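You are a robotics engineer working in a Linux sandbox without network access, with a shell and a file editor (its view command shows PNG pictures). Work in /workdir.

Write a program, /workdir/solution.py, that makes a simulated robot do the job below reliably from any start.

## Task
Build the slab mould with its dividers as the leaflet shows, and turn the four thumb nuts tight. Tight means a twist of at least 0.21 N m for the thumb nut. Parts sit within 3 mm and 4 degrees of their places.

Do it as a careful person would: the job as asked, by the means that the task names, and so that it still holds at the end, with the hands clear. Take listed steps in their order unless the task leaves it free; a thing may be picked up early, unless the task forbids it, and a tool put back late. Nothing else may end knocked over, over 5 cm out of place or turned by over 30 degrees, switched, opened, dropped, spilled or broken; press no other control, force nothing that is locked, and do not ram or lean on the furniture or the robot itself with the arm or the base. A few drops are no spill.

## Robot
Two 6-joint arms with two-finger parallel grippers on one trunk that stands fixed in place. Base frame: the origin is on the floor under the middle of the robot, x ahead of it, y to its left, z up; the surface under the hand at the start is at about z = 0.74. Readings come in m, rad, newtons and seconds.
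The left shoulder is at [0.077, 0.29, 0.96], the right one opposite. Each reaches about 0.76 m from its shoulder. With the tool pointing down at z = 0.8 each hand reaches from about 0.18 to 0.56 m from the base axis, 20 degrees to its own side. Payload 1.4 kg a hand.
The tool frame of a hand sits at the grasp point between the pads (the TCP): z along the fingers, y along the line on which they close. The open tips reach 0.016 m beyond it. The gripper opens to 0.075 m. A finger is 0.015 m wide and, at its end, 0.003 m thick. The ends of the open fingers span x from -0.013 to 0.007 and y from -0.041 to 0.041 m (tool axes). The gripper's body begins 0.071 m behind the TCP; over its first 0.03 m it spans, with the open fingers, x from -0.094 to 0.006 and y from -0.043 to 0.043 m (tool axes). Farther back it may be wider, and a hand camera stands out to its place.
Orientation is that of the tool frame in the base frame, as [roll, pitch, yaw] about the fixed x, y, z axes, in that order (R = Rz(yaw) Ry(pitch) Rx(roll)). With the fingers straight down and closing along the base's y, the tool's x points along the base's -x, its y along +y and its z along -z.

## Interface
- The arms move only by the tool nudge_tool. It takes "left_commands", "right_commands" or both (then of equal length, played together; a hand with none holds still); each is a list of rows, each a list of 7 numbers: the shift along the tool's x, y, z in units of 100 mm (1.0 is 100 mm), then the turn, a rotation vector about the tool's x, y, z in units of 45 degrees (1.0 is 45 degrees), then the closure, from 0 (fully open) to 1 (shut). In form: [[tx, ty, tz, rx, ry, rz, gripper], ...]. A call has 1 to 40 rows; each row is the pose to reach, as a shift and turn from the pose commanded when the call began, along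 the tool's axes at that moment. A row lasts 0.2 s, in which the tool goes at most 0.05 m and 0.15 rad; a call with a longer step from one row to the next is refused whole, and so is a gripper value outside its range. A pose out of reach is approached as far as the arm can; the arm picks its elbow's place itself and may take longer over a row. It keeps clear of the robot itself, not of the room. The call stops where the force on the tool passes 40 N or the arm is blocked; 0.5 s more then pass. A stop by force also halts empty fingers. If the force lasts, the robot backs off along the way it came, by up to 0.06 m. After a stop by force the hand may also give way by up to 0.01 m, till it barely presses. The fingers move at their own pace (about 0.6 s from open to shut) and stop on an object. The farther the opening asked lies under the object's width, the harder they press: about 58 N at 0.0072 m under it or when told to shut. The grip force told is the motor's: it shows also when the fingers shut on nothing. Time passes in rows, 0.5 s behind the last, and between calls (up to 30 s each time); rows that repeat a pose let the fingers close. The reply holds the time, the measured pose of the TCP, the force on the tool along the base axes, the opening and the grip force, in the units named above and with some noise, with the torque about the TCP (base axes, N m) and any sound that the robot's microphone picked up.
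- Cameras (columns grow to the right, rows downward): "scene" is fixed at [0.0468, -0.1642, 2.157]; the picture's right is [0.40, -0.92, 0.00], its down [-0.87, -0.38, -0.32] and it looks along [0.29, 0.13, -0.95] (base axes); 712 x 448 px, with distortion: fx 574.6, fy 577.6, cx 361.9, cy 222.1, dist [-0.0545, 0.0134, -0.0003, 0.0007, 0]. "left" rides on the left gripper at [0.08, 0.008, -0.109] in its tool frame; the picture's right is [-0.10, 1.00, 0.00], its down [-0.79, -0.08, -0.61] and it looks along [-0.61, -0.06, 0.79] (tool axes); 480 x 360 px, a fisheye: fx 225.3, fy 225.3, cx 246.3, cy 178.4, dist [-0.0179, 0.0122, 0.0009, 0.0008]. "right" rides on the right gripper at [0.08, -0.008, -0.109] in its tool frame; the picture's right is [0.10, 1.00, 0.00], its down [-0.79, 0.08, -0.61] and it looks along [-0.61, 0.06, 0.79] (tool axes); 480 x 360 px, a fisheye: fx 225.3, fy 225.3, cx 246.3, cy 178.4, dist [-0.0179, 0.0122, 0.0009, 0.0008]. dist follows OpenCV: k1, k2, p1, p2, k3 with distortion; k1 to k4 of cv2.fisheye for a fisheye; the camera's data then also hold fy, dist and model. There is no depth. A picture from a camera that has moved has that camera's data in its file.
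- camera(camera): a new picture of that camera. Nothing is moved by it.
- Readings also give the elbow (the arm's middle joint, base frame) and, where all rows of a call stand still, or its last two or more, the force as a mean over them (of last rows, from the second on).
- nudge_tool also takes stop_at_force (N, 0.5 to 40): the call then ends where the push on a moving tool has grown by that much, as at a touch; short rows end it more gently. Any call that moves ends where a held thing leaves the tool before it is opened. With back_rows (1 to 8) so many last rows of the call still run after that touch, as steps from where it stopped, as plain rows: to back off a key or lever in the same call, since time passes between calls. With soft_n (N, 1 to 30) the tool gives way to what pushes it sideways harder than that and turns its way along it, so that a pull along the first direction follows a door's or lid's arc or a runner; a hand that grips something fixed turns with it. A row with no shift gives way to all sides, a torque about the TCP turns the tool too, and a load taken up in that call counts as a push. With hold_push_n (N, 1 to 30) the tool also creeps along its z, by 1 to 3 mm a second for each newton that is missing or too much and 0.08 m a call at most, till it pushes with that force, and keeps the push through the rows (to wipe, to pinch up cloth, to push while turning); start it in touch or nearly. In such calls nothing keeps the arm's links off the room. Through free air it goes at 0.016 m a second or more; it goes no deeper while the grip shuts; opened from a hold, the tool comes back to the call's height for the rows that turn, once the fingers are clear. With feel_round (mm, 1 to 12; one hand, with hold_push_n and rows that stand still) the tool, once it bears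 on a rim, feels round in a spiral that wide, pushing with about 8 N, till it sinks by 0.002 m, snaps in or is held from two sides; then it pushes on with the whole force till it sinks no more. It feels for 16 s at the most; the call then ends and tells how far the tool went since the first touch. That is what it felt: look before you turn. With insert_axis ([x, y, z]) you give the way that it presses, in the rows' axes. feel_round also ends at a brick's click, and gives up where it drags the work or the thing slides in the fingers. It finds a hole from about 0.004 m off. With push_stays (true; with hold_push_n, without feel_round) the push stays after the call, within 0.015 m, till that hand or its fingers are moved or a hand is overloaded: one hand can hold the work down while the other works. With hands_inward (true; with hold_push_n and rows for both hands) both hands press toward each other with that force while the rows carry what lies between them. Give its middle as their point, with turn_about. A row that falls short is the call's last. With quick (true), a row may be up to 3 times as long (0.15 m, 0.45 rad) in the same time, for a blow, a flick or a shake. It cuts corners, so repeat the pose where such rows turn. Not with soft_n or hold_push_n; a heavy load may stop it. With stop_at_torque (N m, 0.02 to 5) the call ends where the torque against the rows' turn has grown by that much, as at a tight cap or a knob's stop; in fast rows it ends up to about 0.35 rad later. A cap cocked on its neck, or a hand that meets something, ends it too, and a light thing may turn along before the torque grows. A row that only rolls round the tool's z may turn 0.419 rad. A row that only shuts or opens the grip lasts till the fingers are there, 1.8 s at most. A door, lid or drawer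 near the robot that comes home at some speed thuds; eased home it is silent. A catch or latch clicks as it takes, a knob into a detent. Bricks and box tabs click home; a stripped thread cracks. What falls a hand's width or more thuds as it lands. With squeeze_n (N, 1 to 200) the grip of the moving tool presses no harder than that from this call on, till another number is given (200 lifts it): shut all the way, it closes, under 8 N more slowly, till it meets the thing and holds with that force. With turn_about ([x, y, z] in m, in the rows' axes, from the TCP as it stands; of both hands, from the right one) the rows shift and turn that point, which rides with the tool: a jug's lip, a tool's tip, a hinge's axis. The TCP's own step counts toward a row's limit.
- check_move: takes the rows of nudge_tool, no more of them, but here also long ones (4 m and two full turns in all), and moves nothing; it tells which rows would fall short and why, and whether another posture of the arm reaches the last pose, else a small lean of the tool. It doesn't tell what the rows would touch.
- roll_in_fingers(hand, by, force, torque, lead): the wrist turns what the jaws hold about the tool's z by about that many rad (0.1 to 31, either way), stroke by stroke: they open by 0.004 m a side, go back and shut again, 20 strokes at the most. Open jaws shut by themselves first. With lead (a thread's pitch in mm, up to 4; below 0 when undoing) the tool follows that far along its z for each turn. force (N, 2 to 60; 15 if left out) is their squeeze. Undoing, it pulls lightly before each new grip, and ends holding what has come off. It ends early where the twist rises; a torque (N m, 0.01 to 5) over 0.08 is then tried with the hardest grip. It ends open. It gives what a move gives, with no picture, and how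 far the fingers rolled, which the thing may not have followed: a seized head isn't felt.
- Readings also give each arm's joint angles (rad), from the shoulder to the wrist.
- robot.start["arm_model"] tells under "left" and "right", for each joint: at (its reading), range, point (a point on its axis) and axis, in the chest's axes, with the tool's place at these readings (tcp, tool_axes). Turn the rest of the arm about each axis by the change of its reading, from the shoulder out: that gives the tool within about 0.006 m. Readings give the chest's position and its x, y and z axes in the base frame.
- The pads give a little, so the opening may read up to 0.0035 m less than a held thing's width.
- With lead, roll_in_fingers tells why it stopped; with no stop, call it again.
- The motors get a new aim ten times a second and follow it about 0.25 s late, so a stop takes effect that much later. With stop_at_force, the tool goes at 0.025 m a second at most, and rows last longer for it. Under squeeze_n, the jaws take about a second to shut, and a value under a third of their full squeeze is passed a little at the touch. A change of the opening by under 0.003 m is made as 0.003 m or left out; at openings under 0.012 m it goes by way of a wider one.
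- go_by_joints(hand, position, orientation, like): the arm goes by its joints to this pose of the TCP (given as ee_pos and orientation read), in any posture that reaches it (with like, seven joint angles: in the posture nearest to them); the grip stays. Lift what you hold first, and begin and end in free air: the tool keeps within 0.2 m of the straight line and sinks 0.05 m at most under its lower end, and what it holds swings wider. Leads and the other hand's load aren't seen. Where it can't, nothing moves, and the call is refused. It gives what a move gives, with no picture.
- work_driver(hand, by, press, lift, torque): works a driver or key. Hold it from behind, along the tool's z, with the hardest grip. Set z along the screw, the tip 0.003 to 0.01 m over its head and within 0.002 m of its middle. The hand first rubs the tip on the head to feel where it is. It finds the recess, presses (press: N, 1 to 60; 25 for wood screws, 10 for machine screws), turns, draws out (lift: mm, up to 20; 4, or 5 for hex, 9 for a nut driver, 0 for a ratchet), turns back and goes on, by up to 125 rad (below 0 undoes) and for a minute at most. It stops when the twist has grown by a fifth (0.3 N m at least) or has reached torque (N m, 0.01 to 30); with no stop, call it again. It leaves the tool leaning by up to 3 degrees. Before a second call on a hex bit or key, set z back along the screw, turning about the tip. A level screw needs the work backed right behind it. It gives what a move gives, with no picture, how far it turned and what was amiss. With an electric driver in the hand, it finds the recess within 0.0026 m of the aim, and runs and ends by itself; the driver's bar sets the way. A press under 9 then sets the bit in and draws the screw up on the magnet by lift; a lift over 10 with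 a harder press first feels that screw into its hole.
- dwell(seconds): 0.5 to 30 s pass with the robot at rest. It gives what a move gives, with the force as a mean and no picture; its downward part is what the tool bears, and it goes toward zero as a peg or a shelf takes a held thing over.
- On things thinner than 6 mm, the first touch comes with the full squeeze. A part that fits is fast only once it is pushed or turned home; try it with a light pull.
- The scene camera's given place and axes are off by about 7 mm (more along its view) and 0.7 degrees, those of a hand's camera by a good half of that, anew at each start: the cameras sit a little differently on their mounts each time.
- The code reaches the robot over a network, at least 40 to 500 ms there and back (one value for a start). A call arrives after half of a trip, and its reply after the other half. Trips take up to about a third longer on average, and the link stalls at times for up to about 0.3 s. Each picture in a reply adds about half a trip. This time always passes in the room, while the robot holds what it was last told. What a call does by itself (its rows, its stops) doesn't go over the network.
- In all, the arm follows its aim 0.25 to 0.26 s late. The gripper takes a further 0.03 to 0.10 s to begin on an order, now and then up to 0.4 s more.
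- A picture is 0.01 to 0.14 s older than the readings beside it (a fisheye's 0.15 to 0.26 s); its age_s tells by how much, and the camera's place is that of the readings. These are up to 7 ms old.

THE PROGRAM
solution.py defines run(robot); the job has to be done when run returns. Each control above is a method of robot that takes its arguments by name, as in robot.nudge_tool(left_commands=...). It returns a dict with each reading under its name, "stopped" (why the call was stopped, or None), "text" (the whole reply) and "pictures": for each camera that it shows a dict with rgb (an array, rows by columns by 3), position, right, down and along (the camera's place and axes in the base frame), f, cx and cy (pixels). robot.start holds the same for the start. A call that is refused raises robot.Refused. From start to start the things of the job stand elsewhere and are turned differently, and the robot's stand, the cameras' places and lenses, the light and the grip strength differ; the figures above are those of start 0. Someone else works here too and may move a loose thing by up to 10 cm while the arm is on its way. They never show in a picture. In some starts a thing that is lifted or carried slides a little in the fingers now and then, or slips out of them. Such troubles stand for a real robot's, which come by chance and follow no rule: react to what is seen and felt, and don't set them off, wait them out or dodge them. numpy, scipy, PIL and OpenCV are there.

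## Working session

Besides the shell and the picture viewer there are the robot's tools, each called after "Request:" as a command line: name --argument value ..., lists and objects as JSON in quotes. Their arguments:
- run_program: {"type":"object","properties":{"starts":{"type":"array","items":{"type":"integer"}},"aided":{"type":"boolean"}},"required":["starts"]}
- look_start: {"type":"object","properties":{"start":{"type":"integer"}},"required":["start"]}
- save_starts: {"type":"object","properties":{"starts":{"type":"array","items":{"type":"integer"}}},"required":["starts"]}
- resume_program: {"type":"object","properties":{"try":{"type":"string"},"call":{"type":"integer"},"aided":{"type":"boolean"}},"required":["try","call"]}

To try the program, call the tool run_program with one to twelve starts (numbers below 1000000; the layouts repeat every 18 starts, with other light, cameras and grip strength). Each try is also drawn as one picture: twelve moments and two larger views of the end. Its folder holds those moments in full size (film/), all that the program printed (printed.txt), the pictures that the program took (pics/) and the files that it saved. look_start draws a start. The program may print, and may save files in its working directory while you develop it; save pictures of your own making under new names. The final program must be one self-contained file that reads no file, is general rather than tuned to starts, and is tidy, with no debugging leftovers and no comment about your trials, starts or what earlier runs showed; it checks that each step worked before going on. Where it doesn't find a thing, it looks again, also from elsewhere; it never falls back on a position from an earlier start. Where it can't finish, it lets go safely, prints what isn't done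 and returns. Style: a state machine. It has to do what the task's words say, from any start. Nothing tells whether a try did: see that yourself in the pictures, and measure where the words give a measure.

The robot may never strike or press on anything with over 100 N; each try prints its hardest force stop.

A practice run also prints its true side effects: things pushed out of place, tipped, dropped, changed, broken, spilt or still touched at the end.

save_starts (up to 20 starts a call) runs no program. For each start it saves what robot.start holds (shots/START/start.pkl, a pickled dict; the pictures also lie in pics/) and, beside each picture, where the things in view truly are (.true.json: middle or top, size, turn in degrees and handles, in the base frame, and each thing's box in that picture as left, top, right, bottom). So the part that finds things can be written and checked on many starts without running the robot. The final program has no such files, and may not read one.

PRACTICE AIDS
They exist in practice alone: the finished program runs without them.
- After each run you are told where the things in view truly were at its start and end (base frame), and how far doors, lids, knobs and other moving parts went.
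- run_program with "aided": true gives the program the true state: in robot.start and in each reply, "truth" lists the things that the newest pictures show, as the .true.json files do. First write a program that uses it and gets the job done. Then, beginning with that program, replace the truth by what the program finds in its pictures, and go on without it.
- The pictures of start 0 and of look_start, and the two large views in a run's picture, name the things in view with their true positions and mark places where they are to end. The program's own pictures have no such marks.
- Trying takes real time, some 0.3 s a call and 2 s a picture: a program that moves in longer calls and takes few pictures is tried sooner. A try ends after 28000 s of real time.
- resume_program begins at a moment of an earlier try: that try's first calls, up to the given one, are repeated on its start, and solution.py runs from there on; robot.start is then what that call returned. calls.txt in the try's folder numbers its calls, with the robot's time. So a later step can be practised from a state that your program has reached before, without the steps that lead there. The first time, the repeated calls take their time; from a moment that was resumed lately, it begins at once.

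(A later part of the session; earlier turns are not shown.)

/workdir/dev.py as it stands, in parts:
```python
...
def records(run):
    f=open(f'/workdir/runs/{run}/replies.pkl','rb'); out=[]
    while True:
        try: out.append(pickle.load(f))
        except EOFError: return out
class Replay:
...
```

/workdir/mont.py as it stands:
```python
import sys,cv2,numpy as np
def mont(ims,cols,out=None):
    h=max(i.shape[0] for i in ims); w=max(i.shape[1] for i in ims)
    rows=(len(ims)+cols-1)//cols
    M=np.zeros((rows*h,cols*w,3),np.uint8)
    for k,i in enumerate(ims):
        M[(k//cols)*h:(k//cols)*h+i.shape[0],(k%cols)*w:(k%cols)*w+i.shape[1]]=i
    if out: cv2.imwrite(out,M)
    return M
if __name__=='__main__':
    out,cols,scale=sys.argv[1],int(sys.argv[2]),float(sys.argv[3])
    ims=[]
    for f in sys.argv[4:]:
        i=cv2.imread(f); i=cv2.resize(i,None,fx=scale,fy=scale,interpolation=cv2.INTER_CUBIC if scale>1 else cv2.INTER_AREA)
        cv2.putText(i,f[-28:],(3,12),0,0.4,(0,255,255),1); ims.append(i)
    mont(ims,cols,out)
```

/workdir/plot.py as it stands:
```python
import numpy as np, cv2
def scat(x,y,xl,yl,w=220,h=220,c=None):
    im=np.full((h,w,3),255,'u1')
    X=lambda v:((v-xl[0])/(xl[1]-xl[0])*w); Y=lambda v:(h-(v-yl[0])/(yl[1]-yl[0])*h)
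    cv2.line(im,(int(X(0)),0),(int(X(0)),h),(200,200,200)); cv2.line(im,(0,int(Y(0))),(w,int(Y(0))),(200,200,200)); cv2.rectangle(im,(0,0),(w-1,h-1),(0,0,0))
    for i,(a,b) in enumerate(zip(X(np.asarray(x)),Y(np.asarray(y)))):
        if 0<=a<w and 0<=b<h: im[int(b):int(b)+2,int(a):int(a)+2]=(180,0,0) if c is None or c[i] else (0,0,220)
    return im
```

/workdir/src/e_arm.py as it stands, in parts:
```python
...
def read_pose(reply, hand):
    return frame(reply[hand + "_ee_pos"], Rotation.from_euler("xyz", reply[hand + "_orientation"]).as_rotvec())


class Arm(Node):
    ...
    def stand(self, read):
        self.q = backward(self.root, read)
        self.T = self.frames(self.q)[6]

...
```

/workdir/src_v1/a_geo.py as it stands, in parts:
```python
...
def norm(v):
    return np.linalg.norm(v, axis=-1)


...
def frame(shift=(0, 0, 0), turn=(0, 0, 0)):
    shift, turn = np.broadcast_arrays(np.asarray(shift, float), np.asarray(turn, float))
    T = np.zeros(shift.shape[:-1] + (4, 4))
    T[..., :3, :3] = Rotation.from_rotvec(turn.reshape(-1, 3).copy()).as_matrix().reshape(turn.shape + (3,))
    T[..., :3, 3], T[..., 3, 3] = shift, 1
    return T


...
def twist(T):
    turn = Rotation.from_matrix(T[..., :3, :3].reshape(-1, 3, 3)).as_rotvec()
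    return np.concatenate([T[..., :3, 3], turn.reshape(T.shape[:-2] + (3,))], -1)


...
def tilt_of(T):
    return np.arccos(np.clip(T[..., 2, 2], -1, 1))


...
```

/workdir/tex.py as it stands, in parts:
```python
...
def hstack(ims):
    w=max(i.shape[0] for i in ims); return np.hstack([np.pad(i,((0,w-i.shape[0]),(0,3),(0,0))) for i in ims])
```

View /workdir/v/a.png

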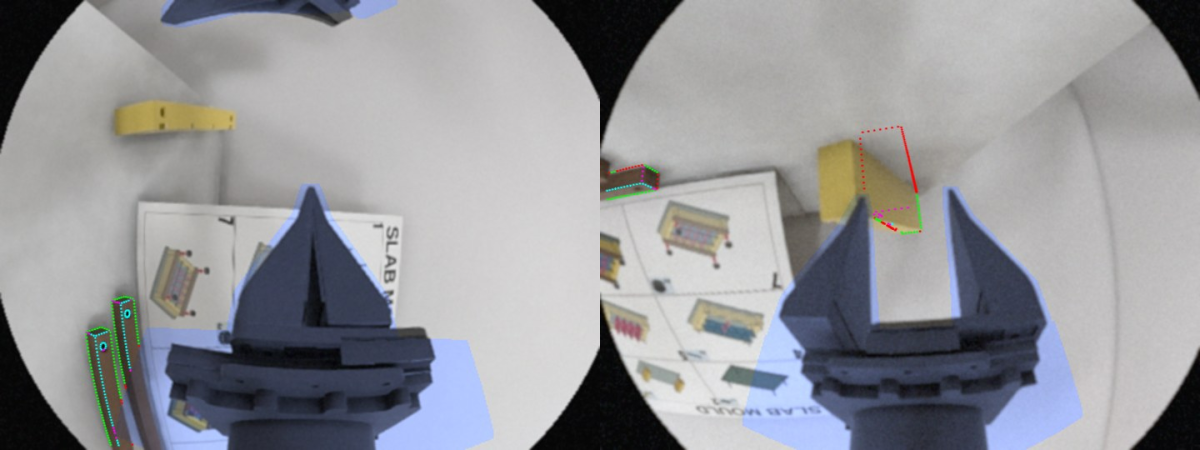

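```bash
cd /workdir && export OMP_NUM_THREADS=1 OPENBLAS_NUM_THREADS=1 && cat > t21.py <<'E'
from dev import *
from plot import scat
R=[]
for run in sorted(os.listdir('runs')):
    if not run.startswith(sys.argv[1]): continue
    rec=records(run); job=Job(Replay(run)); last={}
    for i,(n,kw,r) in enumerate(rec):
        if n=='nudge_tool':
            for a in job.arms:
                q0=a.q; a.stand(read_pose(r,a.hand))
                c=kw.get(a.hand+'_commands')
                if c: last[a.hand]=(i,norm(a.q-q0),len(c),read_pose(r,a.hand),np.abs(a.q-q0).max()/len(c))
        elif n=='camera':
            h=kw['camera']
            if h in last and last[h][0]==i-1:
                a=job.arms[h=='right']; p=r['pictures'][h]; axes=np.stack([p['right'],p['down'],p['along']],1)
                T=frame(p['position'],Rotation.from_matrix(axes).as_rotvec())@inv(a.mount); d=twist(inv(last[h][3])@T)
                R.append((norm(d[:3])/MM,norm(d[3:])/DEG,a.q[2],last[h][1],last[h][4],i,int(run.split('start')[1]),180-tilt_of(T)/DEG))
R=np.array(R); print(len(R),np.percentile(R[:,0],[50,75,90,95,99]).round(2),np.percentile(R[:,1],[50,75,90,95,99]).round(2))
print(R[np.argsort(-R[:,0])[:12]].round(2))
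cv2.imwrite('v/a.png',np.hstack([scat(R[:,k],R[:,0],xl,(-0.5,8),300,240) for k,xl in ((2,(0,2.5)),(3,(0,3)),(4,(0,0.2)),(7,(0,70)))]))
E
python3 t21.py 015
```

```text
1116 [0.73 1.64 2.35 2.66 2.97] [0.1  0.14 0.19 0.25 0.36]
[[ 11.23   2.28   0.46   1.21   0.08 120.     8.    56.17]
 [  6.71   1.66   0.14   0.32   0.04 240.     2.    23.01]
 [  6.4    1.03   0.98   0.85   0.13 173.     8.    48.81]
 [  6.26   1.79   1.75   1.63   0.05 176.     1.    54.34]
 [  5.31   0.89   0.82   0.72   0.09 149.     8.    49.94]
 [  5.11   0.93   0.41   0.32   0.13 259.     2.    24.01]
 [  3.97   0.23   0.78   0.14   0.03 349.    15.    27.98]
 [  3.52   0.12   0.85   0.02   0.02 371.    15.    31.89]
 [  3.48   0.15   0.82   0.01   0.01 340.    15.    28.13]
 [  3.16   0.17   0.75   0.02   0.01 278.    15.    20.36]
 [  3.01   0.07   1.8    0.04   0.02 754.     4.    42.93]
 [  2.98   0.14   1.43   0.87   0.1  666.     4.    80.36]]
```

View /workdir/v/a.png

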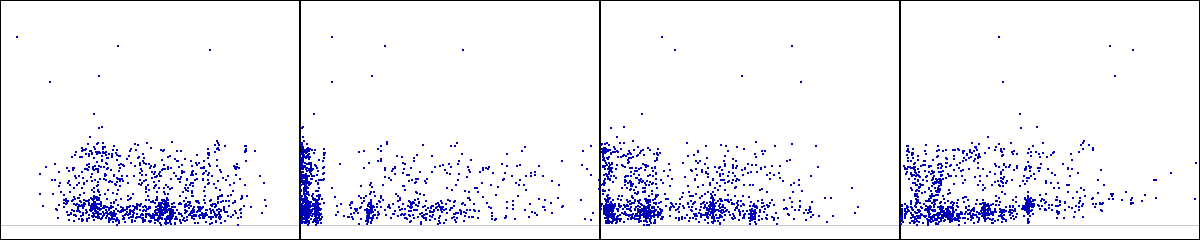

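```bash
cd /workdir; ls; wc src/*.py; cat src/a_geo.py src/b_shapes.py
```

```text
K.pkl
__pycache__
cal0.pkl
cal1.pkl
cal2.pkl
cam.py
dev.py
dims.py
dry.sh
ed.py
fake.py
ft.py
lay.py
lg.sh
lib.py
mont.py
old
pics
plot.py
runs
shots
solution.py
src
src_v1
start0
t1.py
t10.py
t11.py
t12.py
t13.py
t14.py
t15.py
t16.py
t17.py
t18.py
t19.py
t2.py
t20.py
t21.py
t3.py
t4.py
t5.py
t6.py
t7.py
t8.py
t9.py
tex.py
tr.py
tri.py
v
  106   326  2631 src/a_geo.py
  151  1084  7057 src/b_shapes.py
  338  2095 16510 src/c_vision.py
   89   720  4793 src/d_kin.py
  312  1897 16465 src/e_arm.py
  178  1104  9681 src/f_find.py
  282  2030 16311 src/g_plan.py
  266  1427 13639 src/h_hand.py
  169   732  7072 src/i_job.py
 1891 11415 94159 total
import collections
import contextlib
import functools
import itertools

import cv2
import numpy as np
from scipy.spatial.transform import Rotation

MM = 1e-3
DEG = np.pi / 180
TABLE = 0.74
X, Y, Z = np.eye(3)
DOWN = np.diag([-1.0, 1, -1, 1])


class Trouble(Exception):
    """A step has not worked."""


# ---------------------------------------------------------------- rigid motions (single or stacked)

def norm(v):
    return np.linalg.norm(v, axis=-1)


def unit(v):
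    v = np.asarray(v, float)
    return v / np.maximum(norm(v)[..., None], 1e-12)


def ramp(value, low, high):
    return np.clip((value - low) / (high - low), 0, 1)


def wrap(angle, period=2 * np.pi):
    return (angle + period / 2) % period - period / 2


def grid(*axes):
    """Every combination of the values, as one flat array for each axis."""
    return [values.ravel() for values in np.meshgrid(*axes, indexing="ij")]


def frame(shift=(0, 0, 0), turn=(0, 0, 0)):
    shift, turn = np.broadcast_arrays(np.asarray(shift, float), np.asarray(turn, float))
    T = np.zeros(shift.shape[:-1] + (4, 4))
    T[..., :3, :3] = Rotation.from_rotvec(turn.reshape(-1, 3).copy()).as_matrix().reshape(turn.shape + (3,))
    T[..., :3, 3], T[..., 3, 3] = shift, 1
    return T


def spin(axis, angle):
    return frame(turn=np.multiply.outer(angle, axis))


def slide(axis, distance):
    return frame(np.multiply.outer(distance, axis))


def planar(x, y, z, yaw):
    return frame(np.stack(np.broadcast_arrays(x, y, z), -1), np.multiply.outer(yaw, Z))


def inv(T):
    out = T.copy()
    out[..., :3, :3] = np.swapaxes(T[..., :3, :3], -1, -2)
    out[..., :3, 3] = -np.einsum("...ji,...j->...i", T[..., :3, :3], T[..., :3, 3])
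    return out


def apply(T, points):
    points = np.asarray(points, float)
    if points.ndim == 1:
        return T[..., :3, :3] @ points + T[..., :3, 3]
    return points @ np.swapaxes(T[..., :3, :3], -1, -2) + T[..., None, :3, 3]


def twist(T):
    turn = Rotation.from_matrix(T[..., :3, :3].reshape(-1, 3, 3)).as_rotvec()
    return np.concatenate([T[..., :3, 3], turn.reshape(T.shape[:-2] + (3,))], -1)


def untwist(v):
    return frame(v[..., :3], v[..., 3:])


def between(A, B, share):
    return A @ untwist(np.multiply.outer(share, twist(inv(A) @ B)))


def raised(T, height):
    return slide(Z, height) @ T


def yaw_of(T):
    return np.arctan2(T[..., 1, 0], T[..., 0, 0])


def tilt_of(T):
    return np.arccos(np.clip(T[..., 2, 2], -1, 1))


def sigma(shift, turn):
    """Six standard deviations from mm and degrees."""
    return np.concatenate([np.broadcast_to(shift, 3) * MM, np.broadcast_to(turn, 3) * DEG])
# ---------------------------------------------------------------- the kit (drawn in mm)

PLATE, HEIGHT, STUD_TOP, BAR_HEIGHT, NUT_HEIGHT = 16, 45, 89, 12, 16
THREAD_START, NUT_SEAT = 79, 73
STUDS = [(x, y) for x in (-112, 112) for y in (-74, 74)]
CHAMFER = 2


def circle(radius, x=0.0, y=0.0, n=20):
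    return [(x + radius * np.cos(a), y + radius * np.sin(a)) for a in np.arange(n) * 2 * np.pi / n]


def box_gap(points, low, high):
    outside = np.maximum(low - points, points - high)
    return norm(np.maximum(outside, 0)) + np.minimum(outside.max(-1), 0)


class Shape:
    """Points along a thing's edges with the normals of the faces that meet there, and boxes that fill it."""

    def __init__(self, name, colour="", boxes=()):
        self.name, self.colour = name, colour
        self.points, self.tangent, self.face_a, self.face_b = (np.zeros((0, 3)) for _ in range(4))
        self.boxes = np.zeros((0, 2, 3))
        for box in boxes:
            self.box(*box)

    def edge(self, p, q, a, b, step=3.0):
        p, q = np.array(p, float), np.array(q, float)
        n = max(1, int(norm(q - p) / step + 0.13))
        self.points = np.vstack([self.points, (p + np.outer((np.arange(n) + 0.5) / n, q - p)) * MM])
        self.tangent = np.vstack([self.tangent, np.tile(unit(q - p), (n, 1))])
        self.face_a = np.vstack([self.face_a, np.tile(unit(a), (n, 1))])
        self.face_b = np.vstack([self.face_b, np.tile(unit(b), (n, 1))])

    def prism(self, outline, u, v, w, low, high, rims=True, uprights=True):
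        """The outline runs anticlockwise in the axes u, v; it is drawn out along w."""
        corners = [a * u + b * v for a, b in outline]
        sides = list(zip(corners, corners[1:] + corners[:1]))
        out = [unit(((q - p) @ v) * u - ((q - p) @ u) * v) for p, q in sides]
        for i, (p, q) in enumerate(sides):
            if rims:
                self.edge(p + low * w, q + low * w, out[i], -w)
                self.edge(p + high * w, q + high * w, out[i], w)
            if uprights and out[i - 1] @ (q - p) < 0:
                self.edge(p + low * w, p + high * w, out[i - 1], out[i])

    def hole(self, x, y, top):
        ring = [np.array([a, b, top - 1.7]) for a, b in circle(3.3, x, y, 12)]
        for p, q in zip(ring, ring[1:] + ring[:1]):
            self.edge(p, q, Z + 0.45 * unit(np.cross(Z, q - p)), Z - 0.45 * unit(np.cross(Z, q - p)))

    def box(self, x0, x1, y0, y1, z0, z1):
        self.boxes = np.vstack([self.boxes, [np.sort([[x0, y0, z0], [x1, y1, z1]], axis=0) * MM]])
        self.low, self.high = self.boxes[:, 0].min(0), self.boxes[:, 1].max(0)

    def block(self, x, y, z0, z1):
        self.prism([(-x, -y), (x, -y), (x, y), (-x, y)], X, Y, Z, z0, z1)
        self.box(-x, x, -y, y, z0, z1)
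        return self

    def filling(self, step):
        """Points that fill the box round the thing."""
        return np.stack(grid(*(np.linspace(a, b, int((b - a) / step) + 2) for a, b in zip(self.low, self.high))), 1)

    def core(self):
        """Points spread through the thing's material."""
        step = max(norm(self.high - self.low) / 18, 0.005)
        points = np.stack(grid(*(a + (b - a) * (np.arange(n) + 0.5) / n for a, b, n in
                                 zip(self.low, self.high, np.ceil((self.high - self.low) / step)))), 1)
        return points[box_gap(points[:, None], self.boxes[:, 0], self.boxes[:, 1]).min(1) < 0]


def make_base():
    shape = Shape("base", "green", [(-128, 128, -92, 92, 0, PLATE)]).block(131, 95, 2, 14.4)
    for x, y in STUDS:
        shape.box(x - 3, x + 3, y - 3, y + 3, PLATE, STUD_TOP)
    return shape


def make_end_wall():
    half, face, back = 88, 11.5, 6.7
    shape = Shape("end wall", "yellow", [(-half, half, -face, back, 0, HEIGHT)])
    grooves = ((74, 4.3), (24, 2.3), (-24, 2.3), (-74, 4.3))
    for c in (0, CHAMFER):
        outline = [(-half, -face), (half, -face), (half, face)]
        for x, w in grooves:
            outline += [(x + w + c, face), (x + w + c, back), (x - w - c, back), (x - w - c, face)]
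        shape.prism(outline + [(-half, face)], X, Y, Z, CHAMFER - c, HEIGHT - CHAMFER + c, rims=c > 0, uprights=c == 0)
    cuts = [half] + [x + s * w for x, w in grooves for s in (1, -1)] + [-half]
    for a, b in zip(cuts[::2], cuts[1::2]):
        shape.box(a, b, back, face, 0, HEIGHT)
    for x in (-74, 74):
        shape.hole(x, -2.5, HEIGHT)
    return shape


def make_divider(name, colour, half, slots, slots_up):
    def level(z):
        return z if slots_up else HEIGHT - z

    shape = Shape(name, colour, [(-half, half, -2, 2, level(0), level(22))])
    cuts = [half] + [x + s * 2.3 for x in slots for s in (1, -1)] + [-half]
    for a, b in zip(cuts[::2], cuts[1::2]):
        shape.box(a, b, -2, 2, level(22), level(HEIGHT))
    outline = [(-half, 0), (half, 0), (half, HEIGHT)]
    for a, b in zip(cuts[1:-1:2], cuts[2::2]):
        outline += [(a + CHAMFER, HEIGHT), (a, HEIGHT - CHAMFER), (a, 22), (b, 22), (b, HEIGHT - CHAMFER), (b - CHAMFER, HEIGHT)]
    outline = [(x, level(z)) for x, z in outline + [(-half, HEIGHT)]]
    shape.prism(outline if slots_up else outline[::-1], X, Z, Y, -2, 2)
    return shape


def make_bar():
    shape = Shape("clamp bar", "brown").block(124, 9, 0, BAR_HEIGHT)
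    for x in (-112, 112):
        shape.hole(x, 0, BAR_HEIGHT)
    return shape


def make_nut():
    shape = Shape("thumb nut", "black", [(-a, a, -b, b, 0, NUT_HEIGHT) for a, b in ((12.5, 5), (5, 12.5), (9.5, 9.5))])
    shape.prism(circle(14.2, n=28), X, Y, Z, 6, NUT_HEIGHT)
    return shape


def make_rack(x, y):
    shape = Shape("rack", "brown", [(-x, x, -y, y, 0, 6), (-x, 16 - x, -y, y, 6, 18), (x - 16, x, -y, y, 6, 18)])
    outline = [(-x, 0), (x, 0), (x, 18), (x - 16, 18), (x - 16, 6), (16 - x, 6), (16 - x, 18), (-x, 18)]
    shape.prism(outline, X, Z, Y, -y, y)
    return shape


BASE, END_WALL, BAR, NUT = make_base(), make_end_wall(), make_bar(), make_nut()
SIDE_WALL = Shape("side wall", "yellow").block(102.5, 4, 0, HEIGHT)
LONG_DIVIDER = make_divider("long divider", "blue", 102.5, (60, 20, -20, -60), True)
SHORT_DIVIDER = make_divider("short divider", "pink", 69.5, (24, -24), False)
STUD = Shape("stud", boxes=[(-3, 3, -3, 3, PLATE, STUD_TOP)])
LONG_RACK, SHORT_RACK = make_rack(48, 83.5), make_rack(56, 76)
RACK_LOADS = {LONG_RACK: [(SIDE_WALL, -67.5), (SIDE_WALL, -22.5), (LONG_DIVIDER, 22.5), (LONG_DIVIDER, 67.5)],
              SHORT_RACK: [(SHORT_DIVIDER, y) for y in (-60, -20, 20, 60)]}

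# The places of the parts on the base, in the leaflet's order.
SEATS = {shape: [planar(x * MM, y * MM, z * MM, yaw * DEG) for x, y, z, yaw in seats] for shape, seats in (
    (END_WALL, [(109.5, 0, PLATE, 90), (-109.5, 0, PLATE, -90)]),
    (SIDE_WALL, [(0, y, PLATE, 0) for y in (74, -74)]),
    (LONG_DIVIDER, [(0, y, PLATE, 0) for y in (24, -24)]),
    (SHORT_DIVIDER, [(x, 0, PLATE, 90) for x in (60, 20, -20, -60)]),
    (BAR, [(0, y, PLATE + HEIGHT, 0) for y in (74, -74)]),
    (NUT, [(x, y, NUT_SEAT, 0) for x, y in STUDS]))}
```

```bash
cd /workdir; cat src/c_vision.py
```

```text
# ---------------------------------------------------------------- pictures

LENS_CIRCLE = 246


class Picture:
    """One picture: its lens, its white-balanced pixels and how much each pixel looks like each part."""

    def __init__(self, data, white=None):
        self.f = np.array([data["f"], data["fy"]])
        self.centre = np.array([data["cx"], data["cy"]])
        self.dist = np.array(data["dist"], float)
        self.fisheye = data["model"] == "fisheye"
        axes = np.stack([data["right"], data["down"], data["along"]], 1)
        self.given = frame(data["position"], Rotation.from_matrix(axes).as_rotvec())
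        rgb = data["rgb"].astype(np.float32) + 1
        self.size = np.array(rgb.shape[1::-1])
        self.white = self.find_white(rgb, white)
        self.rgb = cv2.GaussianBlur(rgb, (0, 0), 0.5) / self.white
        self.maps = {}

    @staticmethod
    def find_white(rgb, known):
        pixels = cv2.GaussianBlur(rgb, (0, 0), 1.5)[::3, ::3].reshape(-1, 3)
        level = pixels.mean(1)
        cast = np.log(pixels / (1 if known is None else known))
        grey = (np.abs(cast - cast[:, 1:2]).max(1) < (0.45 if known is None else 0.12)) & (level > 15)
        grey &= level >= np.percentile(level[grey], 70 if known is None else 85)
        white = np.median(pixels[grey], 0)
        return white if known is None else (known * white.mean() / known.mean()).astype(np.float32)

    def looks(self, colour):
        """For each pixel, from 0 to 1, whether it has this colour."""
        if not self.maps:
            r, g, b = cv2.split(cv2.GaussianBlur(self.rgb, (0, 0), 0.7))
            total = r + g + b + 0.02
            red, warm, level = (r - g) / total, (r + g - 2 * b) / total, total / 3
            self.maps = {
                "green": ramp(-red, 0.025, 0.055) * ramp(warm - 1.1 * red, -0.08, -0.02),
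                "yellow": ramp(warm, 0.16, 0.34) * ramp(0.27 * warm - red, 0.0, 0.04),
                "blue": ramp(-warm, 0.12, 0.26) * ramp(1.4 * red - warm, -0.02, 0.05),
                "pink": ramp(red, 0.09, 0.2) * ramp(red - 1.1 * warm, -0.02, 0.06),
                "brown": (ramp(red, 0.035, 0.075) * ramp(warm - red, 0.0, 0.06) * ramp(red - 0.2 * warm, 0.0, 0.03)
                          * ramp(-level, -0.7, -0.55)),
                "any": ramp(np.hypot(1.6 * red, 0.6 * warm), 0.06, 0.11) * ramp(level, 0.1, 0.2),
                "black": ramp(-level, -0.55, -0.38) * ramp(-np.hypot(1.6 * red, 0.6 * warm), -0.15, -0.08)}
        return self.maps[colour]

    def project(self, points):
        x, y, z = np.moveaxis(points, -1, 0)
        k = self.dist
        if self.fisheye:
            r = np.maximum(np.hypot(x, y), 1e-12)
            angle = np.arctan2(r, z)
            t = np.minimum(angle, 1.5) ** 2
            scale = angle * (1 + t * (k[0] + t * (k[1] + t * (k[2] + t * k[3])))) / r
            flat = np.stack([x * scale, y * scale], -1)
        else:
            x, y = x / np.maximum(z, 1e-3), y / np.maximum(z, 1e-3)
            t = x * x + y * y
            scale = 1 + t * (k[0] + t * (k[1] + t * k[4]))
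            flat = np.stack([x * scale + 2 * k[2] * x * y + k[3] * (t + 2 * x * x),
                             y * scale + 2 * k[3] * x * y + k[2] * (t + 2 * y * y)], -1)
        return flat * self.f + self.centre

    def rays(self, pixels):
        pixels = np.asarray(pixels, float)
        flat = (pixels - self.centre) / self.f
        for _ in range(6):
            if self.fisheye:
                angle = np.maximum(norm(flat), 1e-9)[..., None]
                ray = np.concatenate([flat * np.sin(angle) / angle, np.cos(angle)], -1)
            else:
                ray = unit(np.concatenate([flat, np.ones_like(flat[..., :1])], -1))
            flat = flat + (pixels - self.project(ray)) / self.f
        return ray

    def inside(self, pixels, border=3):
        ok = np.all((pixels > border) & (pixels < self.size - 1 - border), -1)
        return ok & (norm(pixels - self.centre) < LENS_CIRCLE - border) if self.fisheye else ok


def sample(image, pixels):
    pixels = np.asarray(pixels, np.float32)
    if pixels.ndim == 2:
        return sample(image, pixels[:, None])[:, 0]
    if not len(pixels):
        return np.zeros(pixels.shape[:2] + image.shape[2:], image.dtype)
    return cv2.remap(image, pixels[..., 0], pixels[..., 1], cv2.INTER_LINEAR, borderMode=cv2.BORDER_REPLICATE)


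# ---------------------------------------------------------------- fitting models to pictures

class Node:
    """A frame in a tree of frames, with a shape if it can be seen."""

    def __init__(self, T, parent=None, shape=None):
        self.T, self.parent, self.shape = T, parent, shape

    def world(self):
        return self.T if self.parent is None else self.parent.world() @ self.T

    def chain(self):
        return [self] + (self.parent.chain() if self.parent else [])

    def attach(self, parent):
        T = self.world()
        self.parent, self.T = parent, T if parent is None else inv(parent.world()) @ T

    def sensitivity(self):
        return np.eye(6)

    def correct(self, change, fitted=None):
        self.T = self.T @ untwist(change) if fitted is None else fitted


class View:
    """A picture, the frame of its camera and the pixels that the robot hides."""

    def __init__(self, picture, camera, pieces=()):
        self.picture, self.camera = picture, camera
        hidden = np.zeros(picture.rgb.shape[:2], np.uint8)
        for piece in pieces:
            points = apply(inv(camera.world()), piece)
            points = points[points[:, 2] > 0.005]
            if len(points) > 2:
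                cv2.fillConvexPoly(hidden, cv2.convexHull(picture.project(points).clip(-2e3, 2e3).astype(np.int32)), 1)
        self.hidden = cv2.dilate(hidden, np.ones((7, 7), np.uint8))

    def pixels(self, points):
        return self.picture.project(apply(inv(self.camera.world()), points))

    def clear(self, pixels, border=3):
        return self.picture.inside(pixels, border) & (sample(self.hidden, pixels) == 0)


def first_hit(eye, points, bodies):
    """Along the lines from the eye to the points: the share of the way at which a body is met, and which."""
    share, which = np.full(len(points), np.inf), np.full(len(points), -1)
    rays = points - eye
    along = unit(rays)
    for i, body in enumerate(bodies):
        T, boxes, low, high = body.world(), body.shape.boxes, body.shape.low, body.shape.high
        to_middle = apply(T, (low + high) / 2) - eye
        near = np.flatnonzero(to_middle @ to_middle - (along @ to_middle) ** 2 < norm(high - low) ** 2 / 4)
        local = rays[near] @ T[:3, :3]
        slope = (1 / np.where(np.abs(local) < 1e-9, 1e-9, local))[:, None]
        rel = boxes - apply(inv(T), eye)
        a, b = rel[:, 0] * slope, rel[:, 1] * slope
        enter, leave = np.minimum(a, b).max(-1), np.maximum(a, b).min(-1)
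        enter = np.where((enter < leave) & (enter > 0), enter, np.inf).min(1)
        closer = enter < share[near]
        share[near[closer]], which[near[closer]] = enter[closer], i
    return share, which


def visible_edges(view, body, bodies, creases=True):
    """The body's edge points in sight: place in the body, pixel, outward normal, and whether its colour ends there."""
    shape = body.shape
    camera = view.camera.world()
    T = inv(camera) @ body.world()
    points = apply(T, shape.points)
    sight = unit(points)
    normal_a, normal_b = shape.face_a @ T[:3, :3].T, shape.face_b @ T[:3, :3].T
    a, b = -np.sum(normal_a * sight, 1), -np.sum(normal_b * sight, 1)
    outline = (a > 0) != (b > 0)
    crease = (a > 0.1) & (b > 0.1) & (np.sum(normal_a * normal_b, 1) < 0.8) & creases
    pixels = view.picture.project(points)
    keep = np.flatnonzero((outline | crease) & (points[:, 2] > 0.01) & view.clear(pixels))
    points, pixels, outline, sight = points[keep], pixels[keep], outline[keep], sight[keep]
    tangent = shape.tangent[keep] @ T[:3, :3].T
    side = unit(np.cross(tangent, sight))
    side *= np.sign(np.sum(side * (normal_a + normal_b)[keep], 1))[:, None]
    run = view.picture.project(points + tangent * MM) - pixels
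    normal = unit(run[:, ::-1] * [1, -1])
    normal *= np.sign(np.sum(normal * (view.picture.project(points + side * MM) - pixels), 1))[:, None]
    distance = norm(points)
    step = side * (2 * distance / view.picture.f[0])[:, None]
    share, which = first_hit(camera[:3, 3], apply(camera, np.vstack([points, points + step])), bodies)
    n = len(points)
    slack = np.where(outline, 1.0, 1.5) * 2 * MM / distance
    seen = (share[:n] > 1 - slack) & (norm(run) > 0.12) & ~(outline & (share[n:] < 1 - 2 * slack))
    colours = np.array([other.shape.colour for other in bodies] + [""])
    border = outline & (colours[which[n:]] != shape.colour)
    seen &= border | creases
    return shape.points[keep][seen], pixels[seen], normal[seen], border[seen]


def find_edges(view, colour, pixels, normal, border, reach):
    """How far along each normal the picture shows the edge, in pixels, and how clearly (0 to 1)."""
    step = 0.5 if reach <= 6 else 1.0
    pad = int(3 / step)
    offsets = np.arange(-int(reach / step) - pad, int(reach / step) + pad + 1) * step
    line = pixels[:, None] + offsets[:, None] * normal[:, None]
    across = normal[:, None, ::-1] * [1.2, -1.2]
    rgb = sum(sample(view.picture.rgb, line + k * across) for k in (-1, 0, 1)) / 3
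    match = sum(sample(view.picture.looks(colour), line + k * across) for k in (-1, 0, 1)) / 3
    clear = view.clear(line, 1)

    def at(values, shift):
        k = pad + int(round(shift / step))
        return values[:, k:k + len(offsets) - 2 * pad]

    slope = norm(at(rgb, 1) - at(rgb, -1))
    contrast = slope / (norm(at(rgb, 0)) + 0.25)
    inner, outer = np.max([at(match, k) for k in (-3, -2, -1)], 0), np.min([at(match, k) for k in (1, 2, 3)], 0)
    gate = np.where(border[:, None], inner * (1 - 0.9 * outer), inner * at(match, 2))
    peak = np.zeros_like(slope, bool)
    peak[:, 1:-1] = (slope[:, 1:-1] >= slope[:, :-2]) & (slope[:, 1:-1] > slope[:, 2:])
    quality = peak * gate * ramp(contrast, 0.035, 0.12) * at(clear, -2) * at(clear, 2)
    offsets = offsets[pad:-pad]
    best = np.argmax(quality * (0.25 + np.minimum(contrast, 0.5)) * np.exp(-(offsets / reach) ** 2), 1)
    rows, k = np.arange(len(best)), np.clip(best, 1, len(offsets) - 2)
    left, mid, right = slope[rows, k - 1], slope[rows, k], slope[rows, k + 1]
    fine = np.clip(0.5 * (right - left) / np.maximum(2 * mid - left - right, 1e-6), -0.5, 0.5)
    return offsets[k] + fine * step, quality[rows, best] * np.where(border, 1.0, 0.5)


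class Marks:
    """Where one picture shows the edges of one body."""

    def __init__(self, view, body, bodies, reach):
        self.view, self.body = view, body
        self.points, pixels, self.normal, self.border = visible_edges(view, body, bodies, creases=reach <= 4)
        offset, self.quality = find_edges(view, body.shape.colour, pixels, self.normal, self.border, reach)
        self.target = pixels + offset[:, None] * self.normal

    def errors(self):
        return np.sum((self.target - self.view.pixels(apply(self.body.world(), self.points))) * self.normal, 1)

    def agree(self):
        return (self.quality > np.where(self.border, 0.3, 0.15)) & (np.abs(self.errors()) < 1.0)


class Fit:
    """Moves the free frames until the edges of the watched bodies lie on the edges in the pictures."""

    def __init__(self, pairs, bodies, free, covariance, reaches=(12, 8, 5, 3, 2.5), guess=None):
        self.free, self.before = free, [node.T for node in free]
        self.prior = np.linalg.inv(covariance)
        for node, T in (guess or {}).items():
            node.T = T
        for reach in reaches:
            self.marks = [Marks(view, body, bodies, reach) for view, body in pairs]
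            for scale in (reach / 2, reach / 4, reach / 6):
                self.solve(max(scale, 0.5))
        self.after = [node.T for node in free]
        self.expected, self.found, self.details = ({body: 0 for _, body in pairs} for _ in range(3))
        for marks in self.marks:
            agree = marks.agree()
            self.expected[marks.body] += int(marks.border.sum())
            self.found[marks.body] += int(np.sum(agree & marks.border))
            self.details[marks.body] += int(agree.sum())
        self.change = self.moves()
        self.surprise = np.sqrt(self.change @ self.prior @ self.change)
        for node, T in zip(free, self.before):
            node.T = T

    def moves(self):
        return twist(inv(np.array(self.before)) @ np.array([node.T for node in self.free])).ravel()

    def solve(self, scale):
        H, g = self.prior.copy(), -self.prior @ self.moves()
        for marks in self.marks:
            seer, seen = marks.view.camera.chain(), marks.body.chain()
            signs = [(node in seen) - (node in seer) for node in self.free]
            if not len(marks.points) or not any(signs):
                continue
            world = apply(marks.body.world(), marks.points)
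            pixels = marks.view.pixels(world + np.vstack([np.zeros(3), np.eye(3) * 1e-5])[:, None])
            error = np.sum((marks.target - pixels[0]) * marks.normal, 1)
            gradient = np.sum((pixels[1:] - pixels[0]) * marks.normal, -1).T / 1e-5
            J, columns = [], []
            for i in np.flatnonzero(signs):
                T = self.free[i].world()
                local = signs[i] * gradient @ T[:3, :3]
                J += [local, np.cross(apply(inv(T), world), local)]
                columns += range(6 * i, 6 * i + 6)
            J = np.hstack(J)
            weighted = J * (marks.quality / (1 + (error / scale) ** 2) ** 2 / max(scale, 1.0) ** 2)[:, None]
            H[np.ix_(columns, columns)] += weighted.T @ J
            g[columns] += weighted.T @ error
        self.covariance = np.linalg.inv(H)
        for node, change in zip(self.free, (self.covariance @ g).reshape(-1, 6)):
            node.T = node.T @ untwist(change)

    def support(self, *bodies):
        """The share of the outline in sight that the pictures confirm."""
        return sum(self.found.get(b, 0) for b in bodies) / max(sum(self.expected.get(b, 0) for b in bodies), 12)


class Belief:
    """One Kalman filter over the errors of all frames and of the arms' calibrations."""

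    def __init__(self):
        self.covariance, self.rows = np.zeros((0, 0)), {}

    def loosen(self, node, noise, keep=1.0):
        """Adds doubt about a frame; with keep at 0 all that was known of it is forgotten."""
        if node not in self.rows:
            self.rows[node] = slice(len(self.covariance), len(self.covariance) + len(noise))
            self.covariance = np.pad(self.covariance, (0, len(noise)))
        rows = self.rows[node]
        self.covariance[:, rows] *= keep
        self.covariance.T[:, rows] *= keep
        self.covariance[rows, rows] += np.diag(noise ** 2)

    def selector(self, nodes):
        A = np.zeros((6 * len(nodes), len(self.covariance)))
        for i, node in enumerate(nodes):
            A[6 * i:6 * i + 6, self.rows[node]] = node.sensitivity()
        return A

    def pin(self, node):
        """A new frame that stays where this one is now, and shares its errors."""
        chain, steps = node.chain(), untwist(np.eye(6) * 1e-6)
        offsets = [inv(link.world()) @ node.world() for link in chain]
        A = np.hstack([twist(inv(T) @ steps @ T).T / 1e-6 for T in offsets]) @ self.selector(chain)
        A = np.vstack([np.eye(len(self.covariance)), A])
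        pinned = Node(node.world())
        self.rows[pinned] = slice(len(A) - 6, len(A))
        self.covariance = A @ self.covariance @ A.T
        self.loosen(pinned, sigma(0.1, 0.02))
        return pinned

    def fit(self, pairs, bodies, **options):
        chains = [node for view, body in pairs for node in view.camera.chain() + body.chain()]
        free = [node for node in self.rows if node in chains]
        A = self.selector(free)
        return Fit(pairs, bodies, free, A @ self.covariance @ A.T, **options)

    def absorb(self, fit):
        gain = self.covariance @ self.selector(fit.free).T @ fit.prior
        change, fitted = gain @ fit.change, dict(zip(fit.free, fit.after))
        self.covariance -= gain @ (np.linalg.inv(fit.prior) - fit.covariance) @ gain.T
        self.covariance = (self.covariance + self.covariance.T) / 2
        for node, rows in self.rows.items():
            node.correct(change[rows], fitted.get(node))
```

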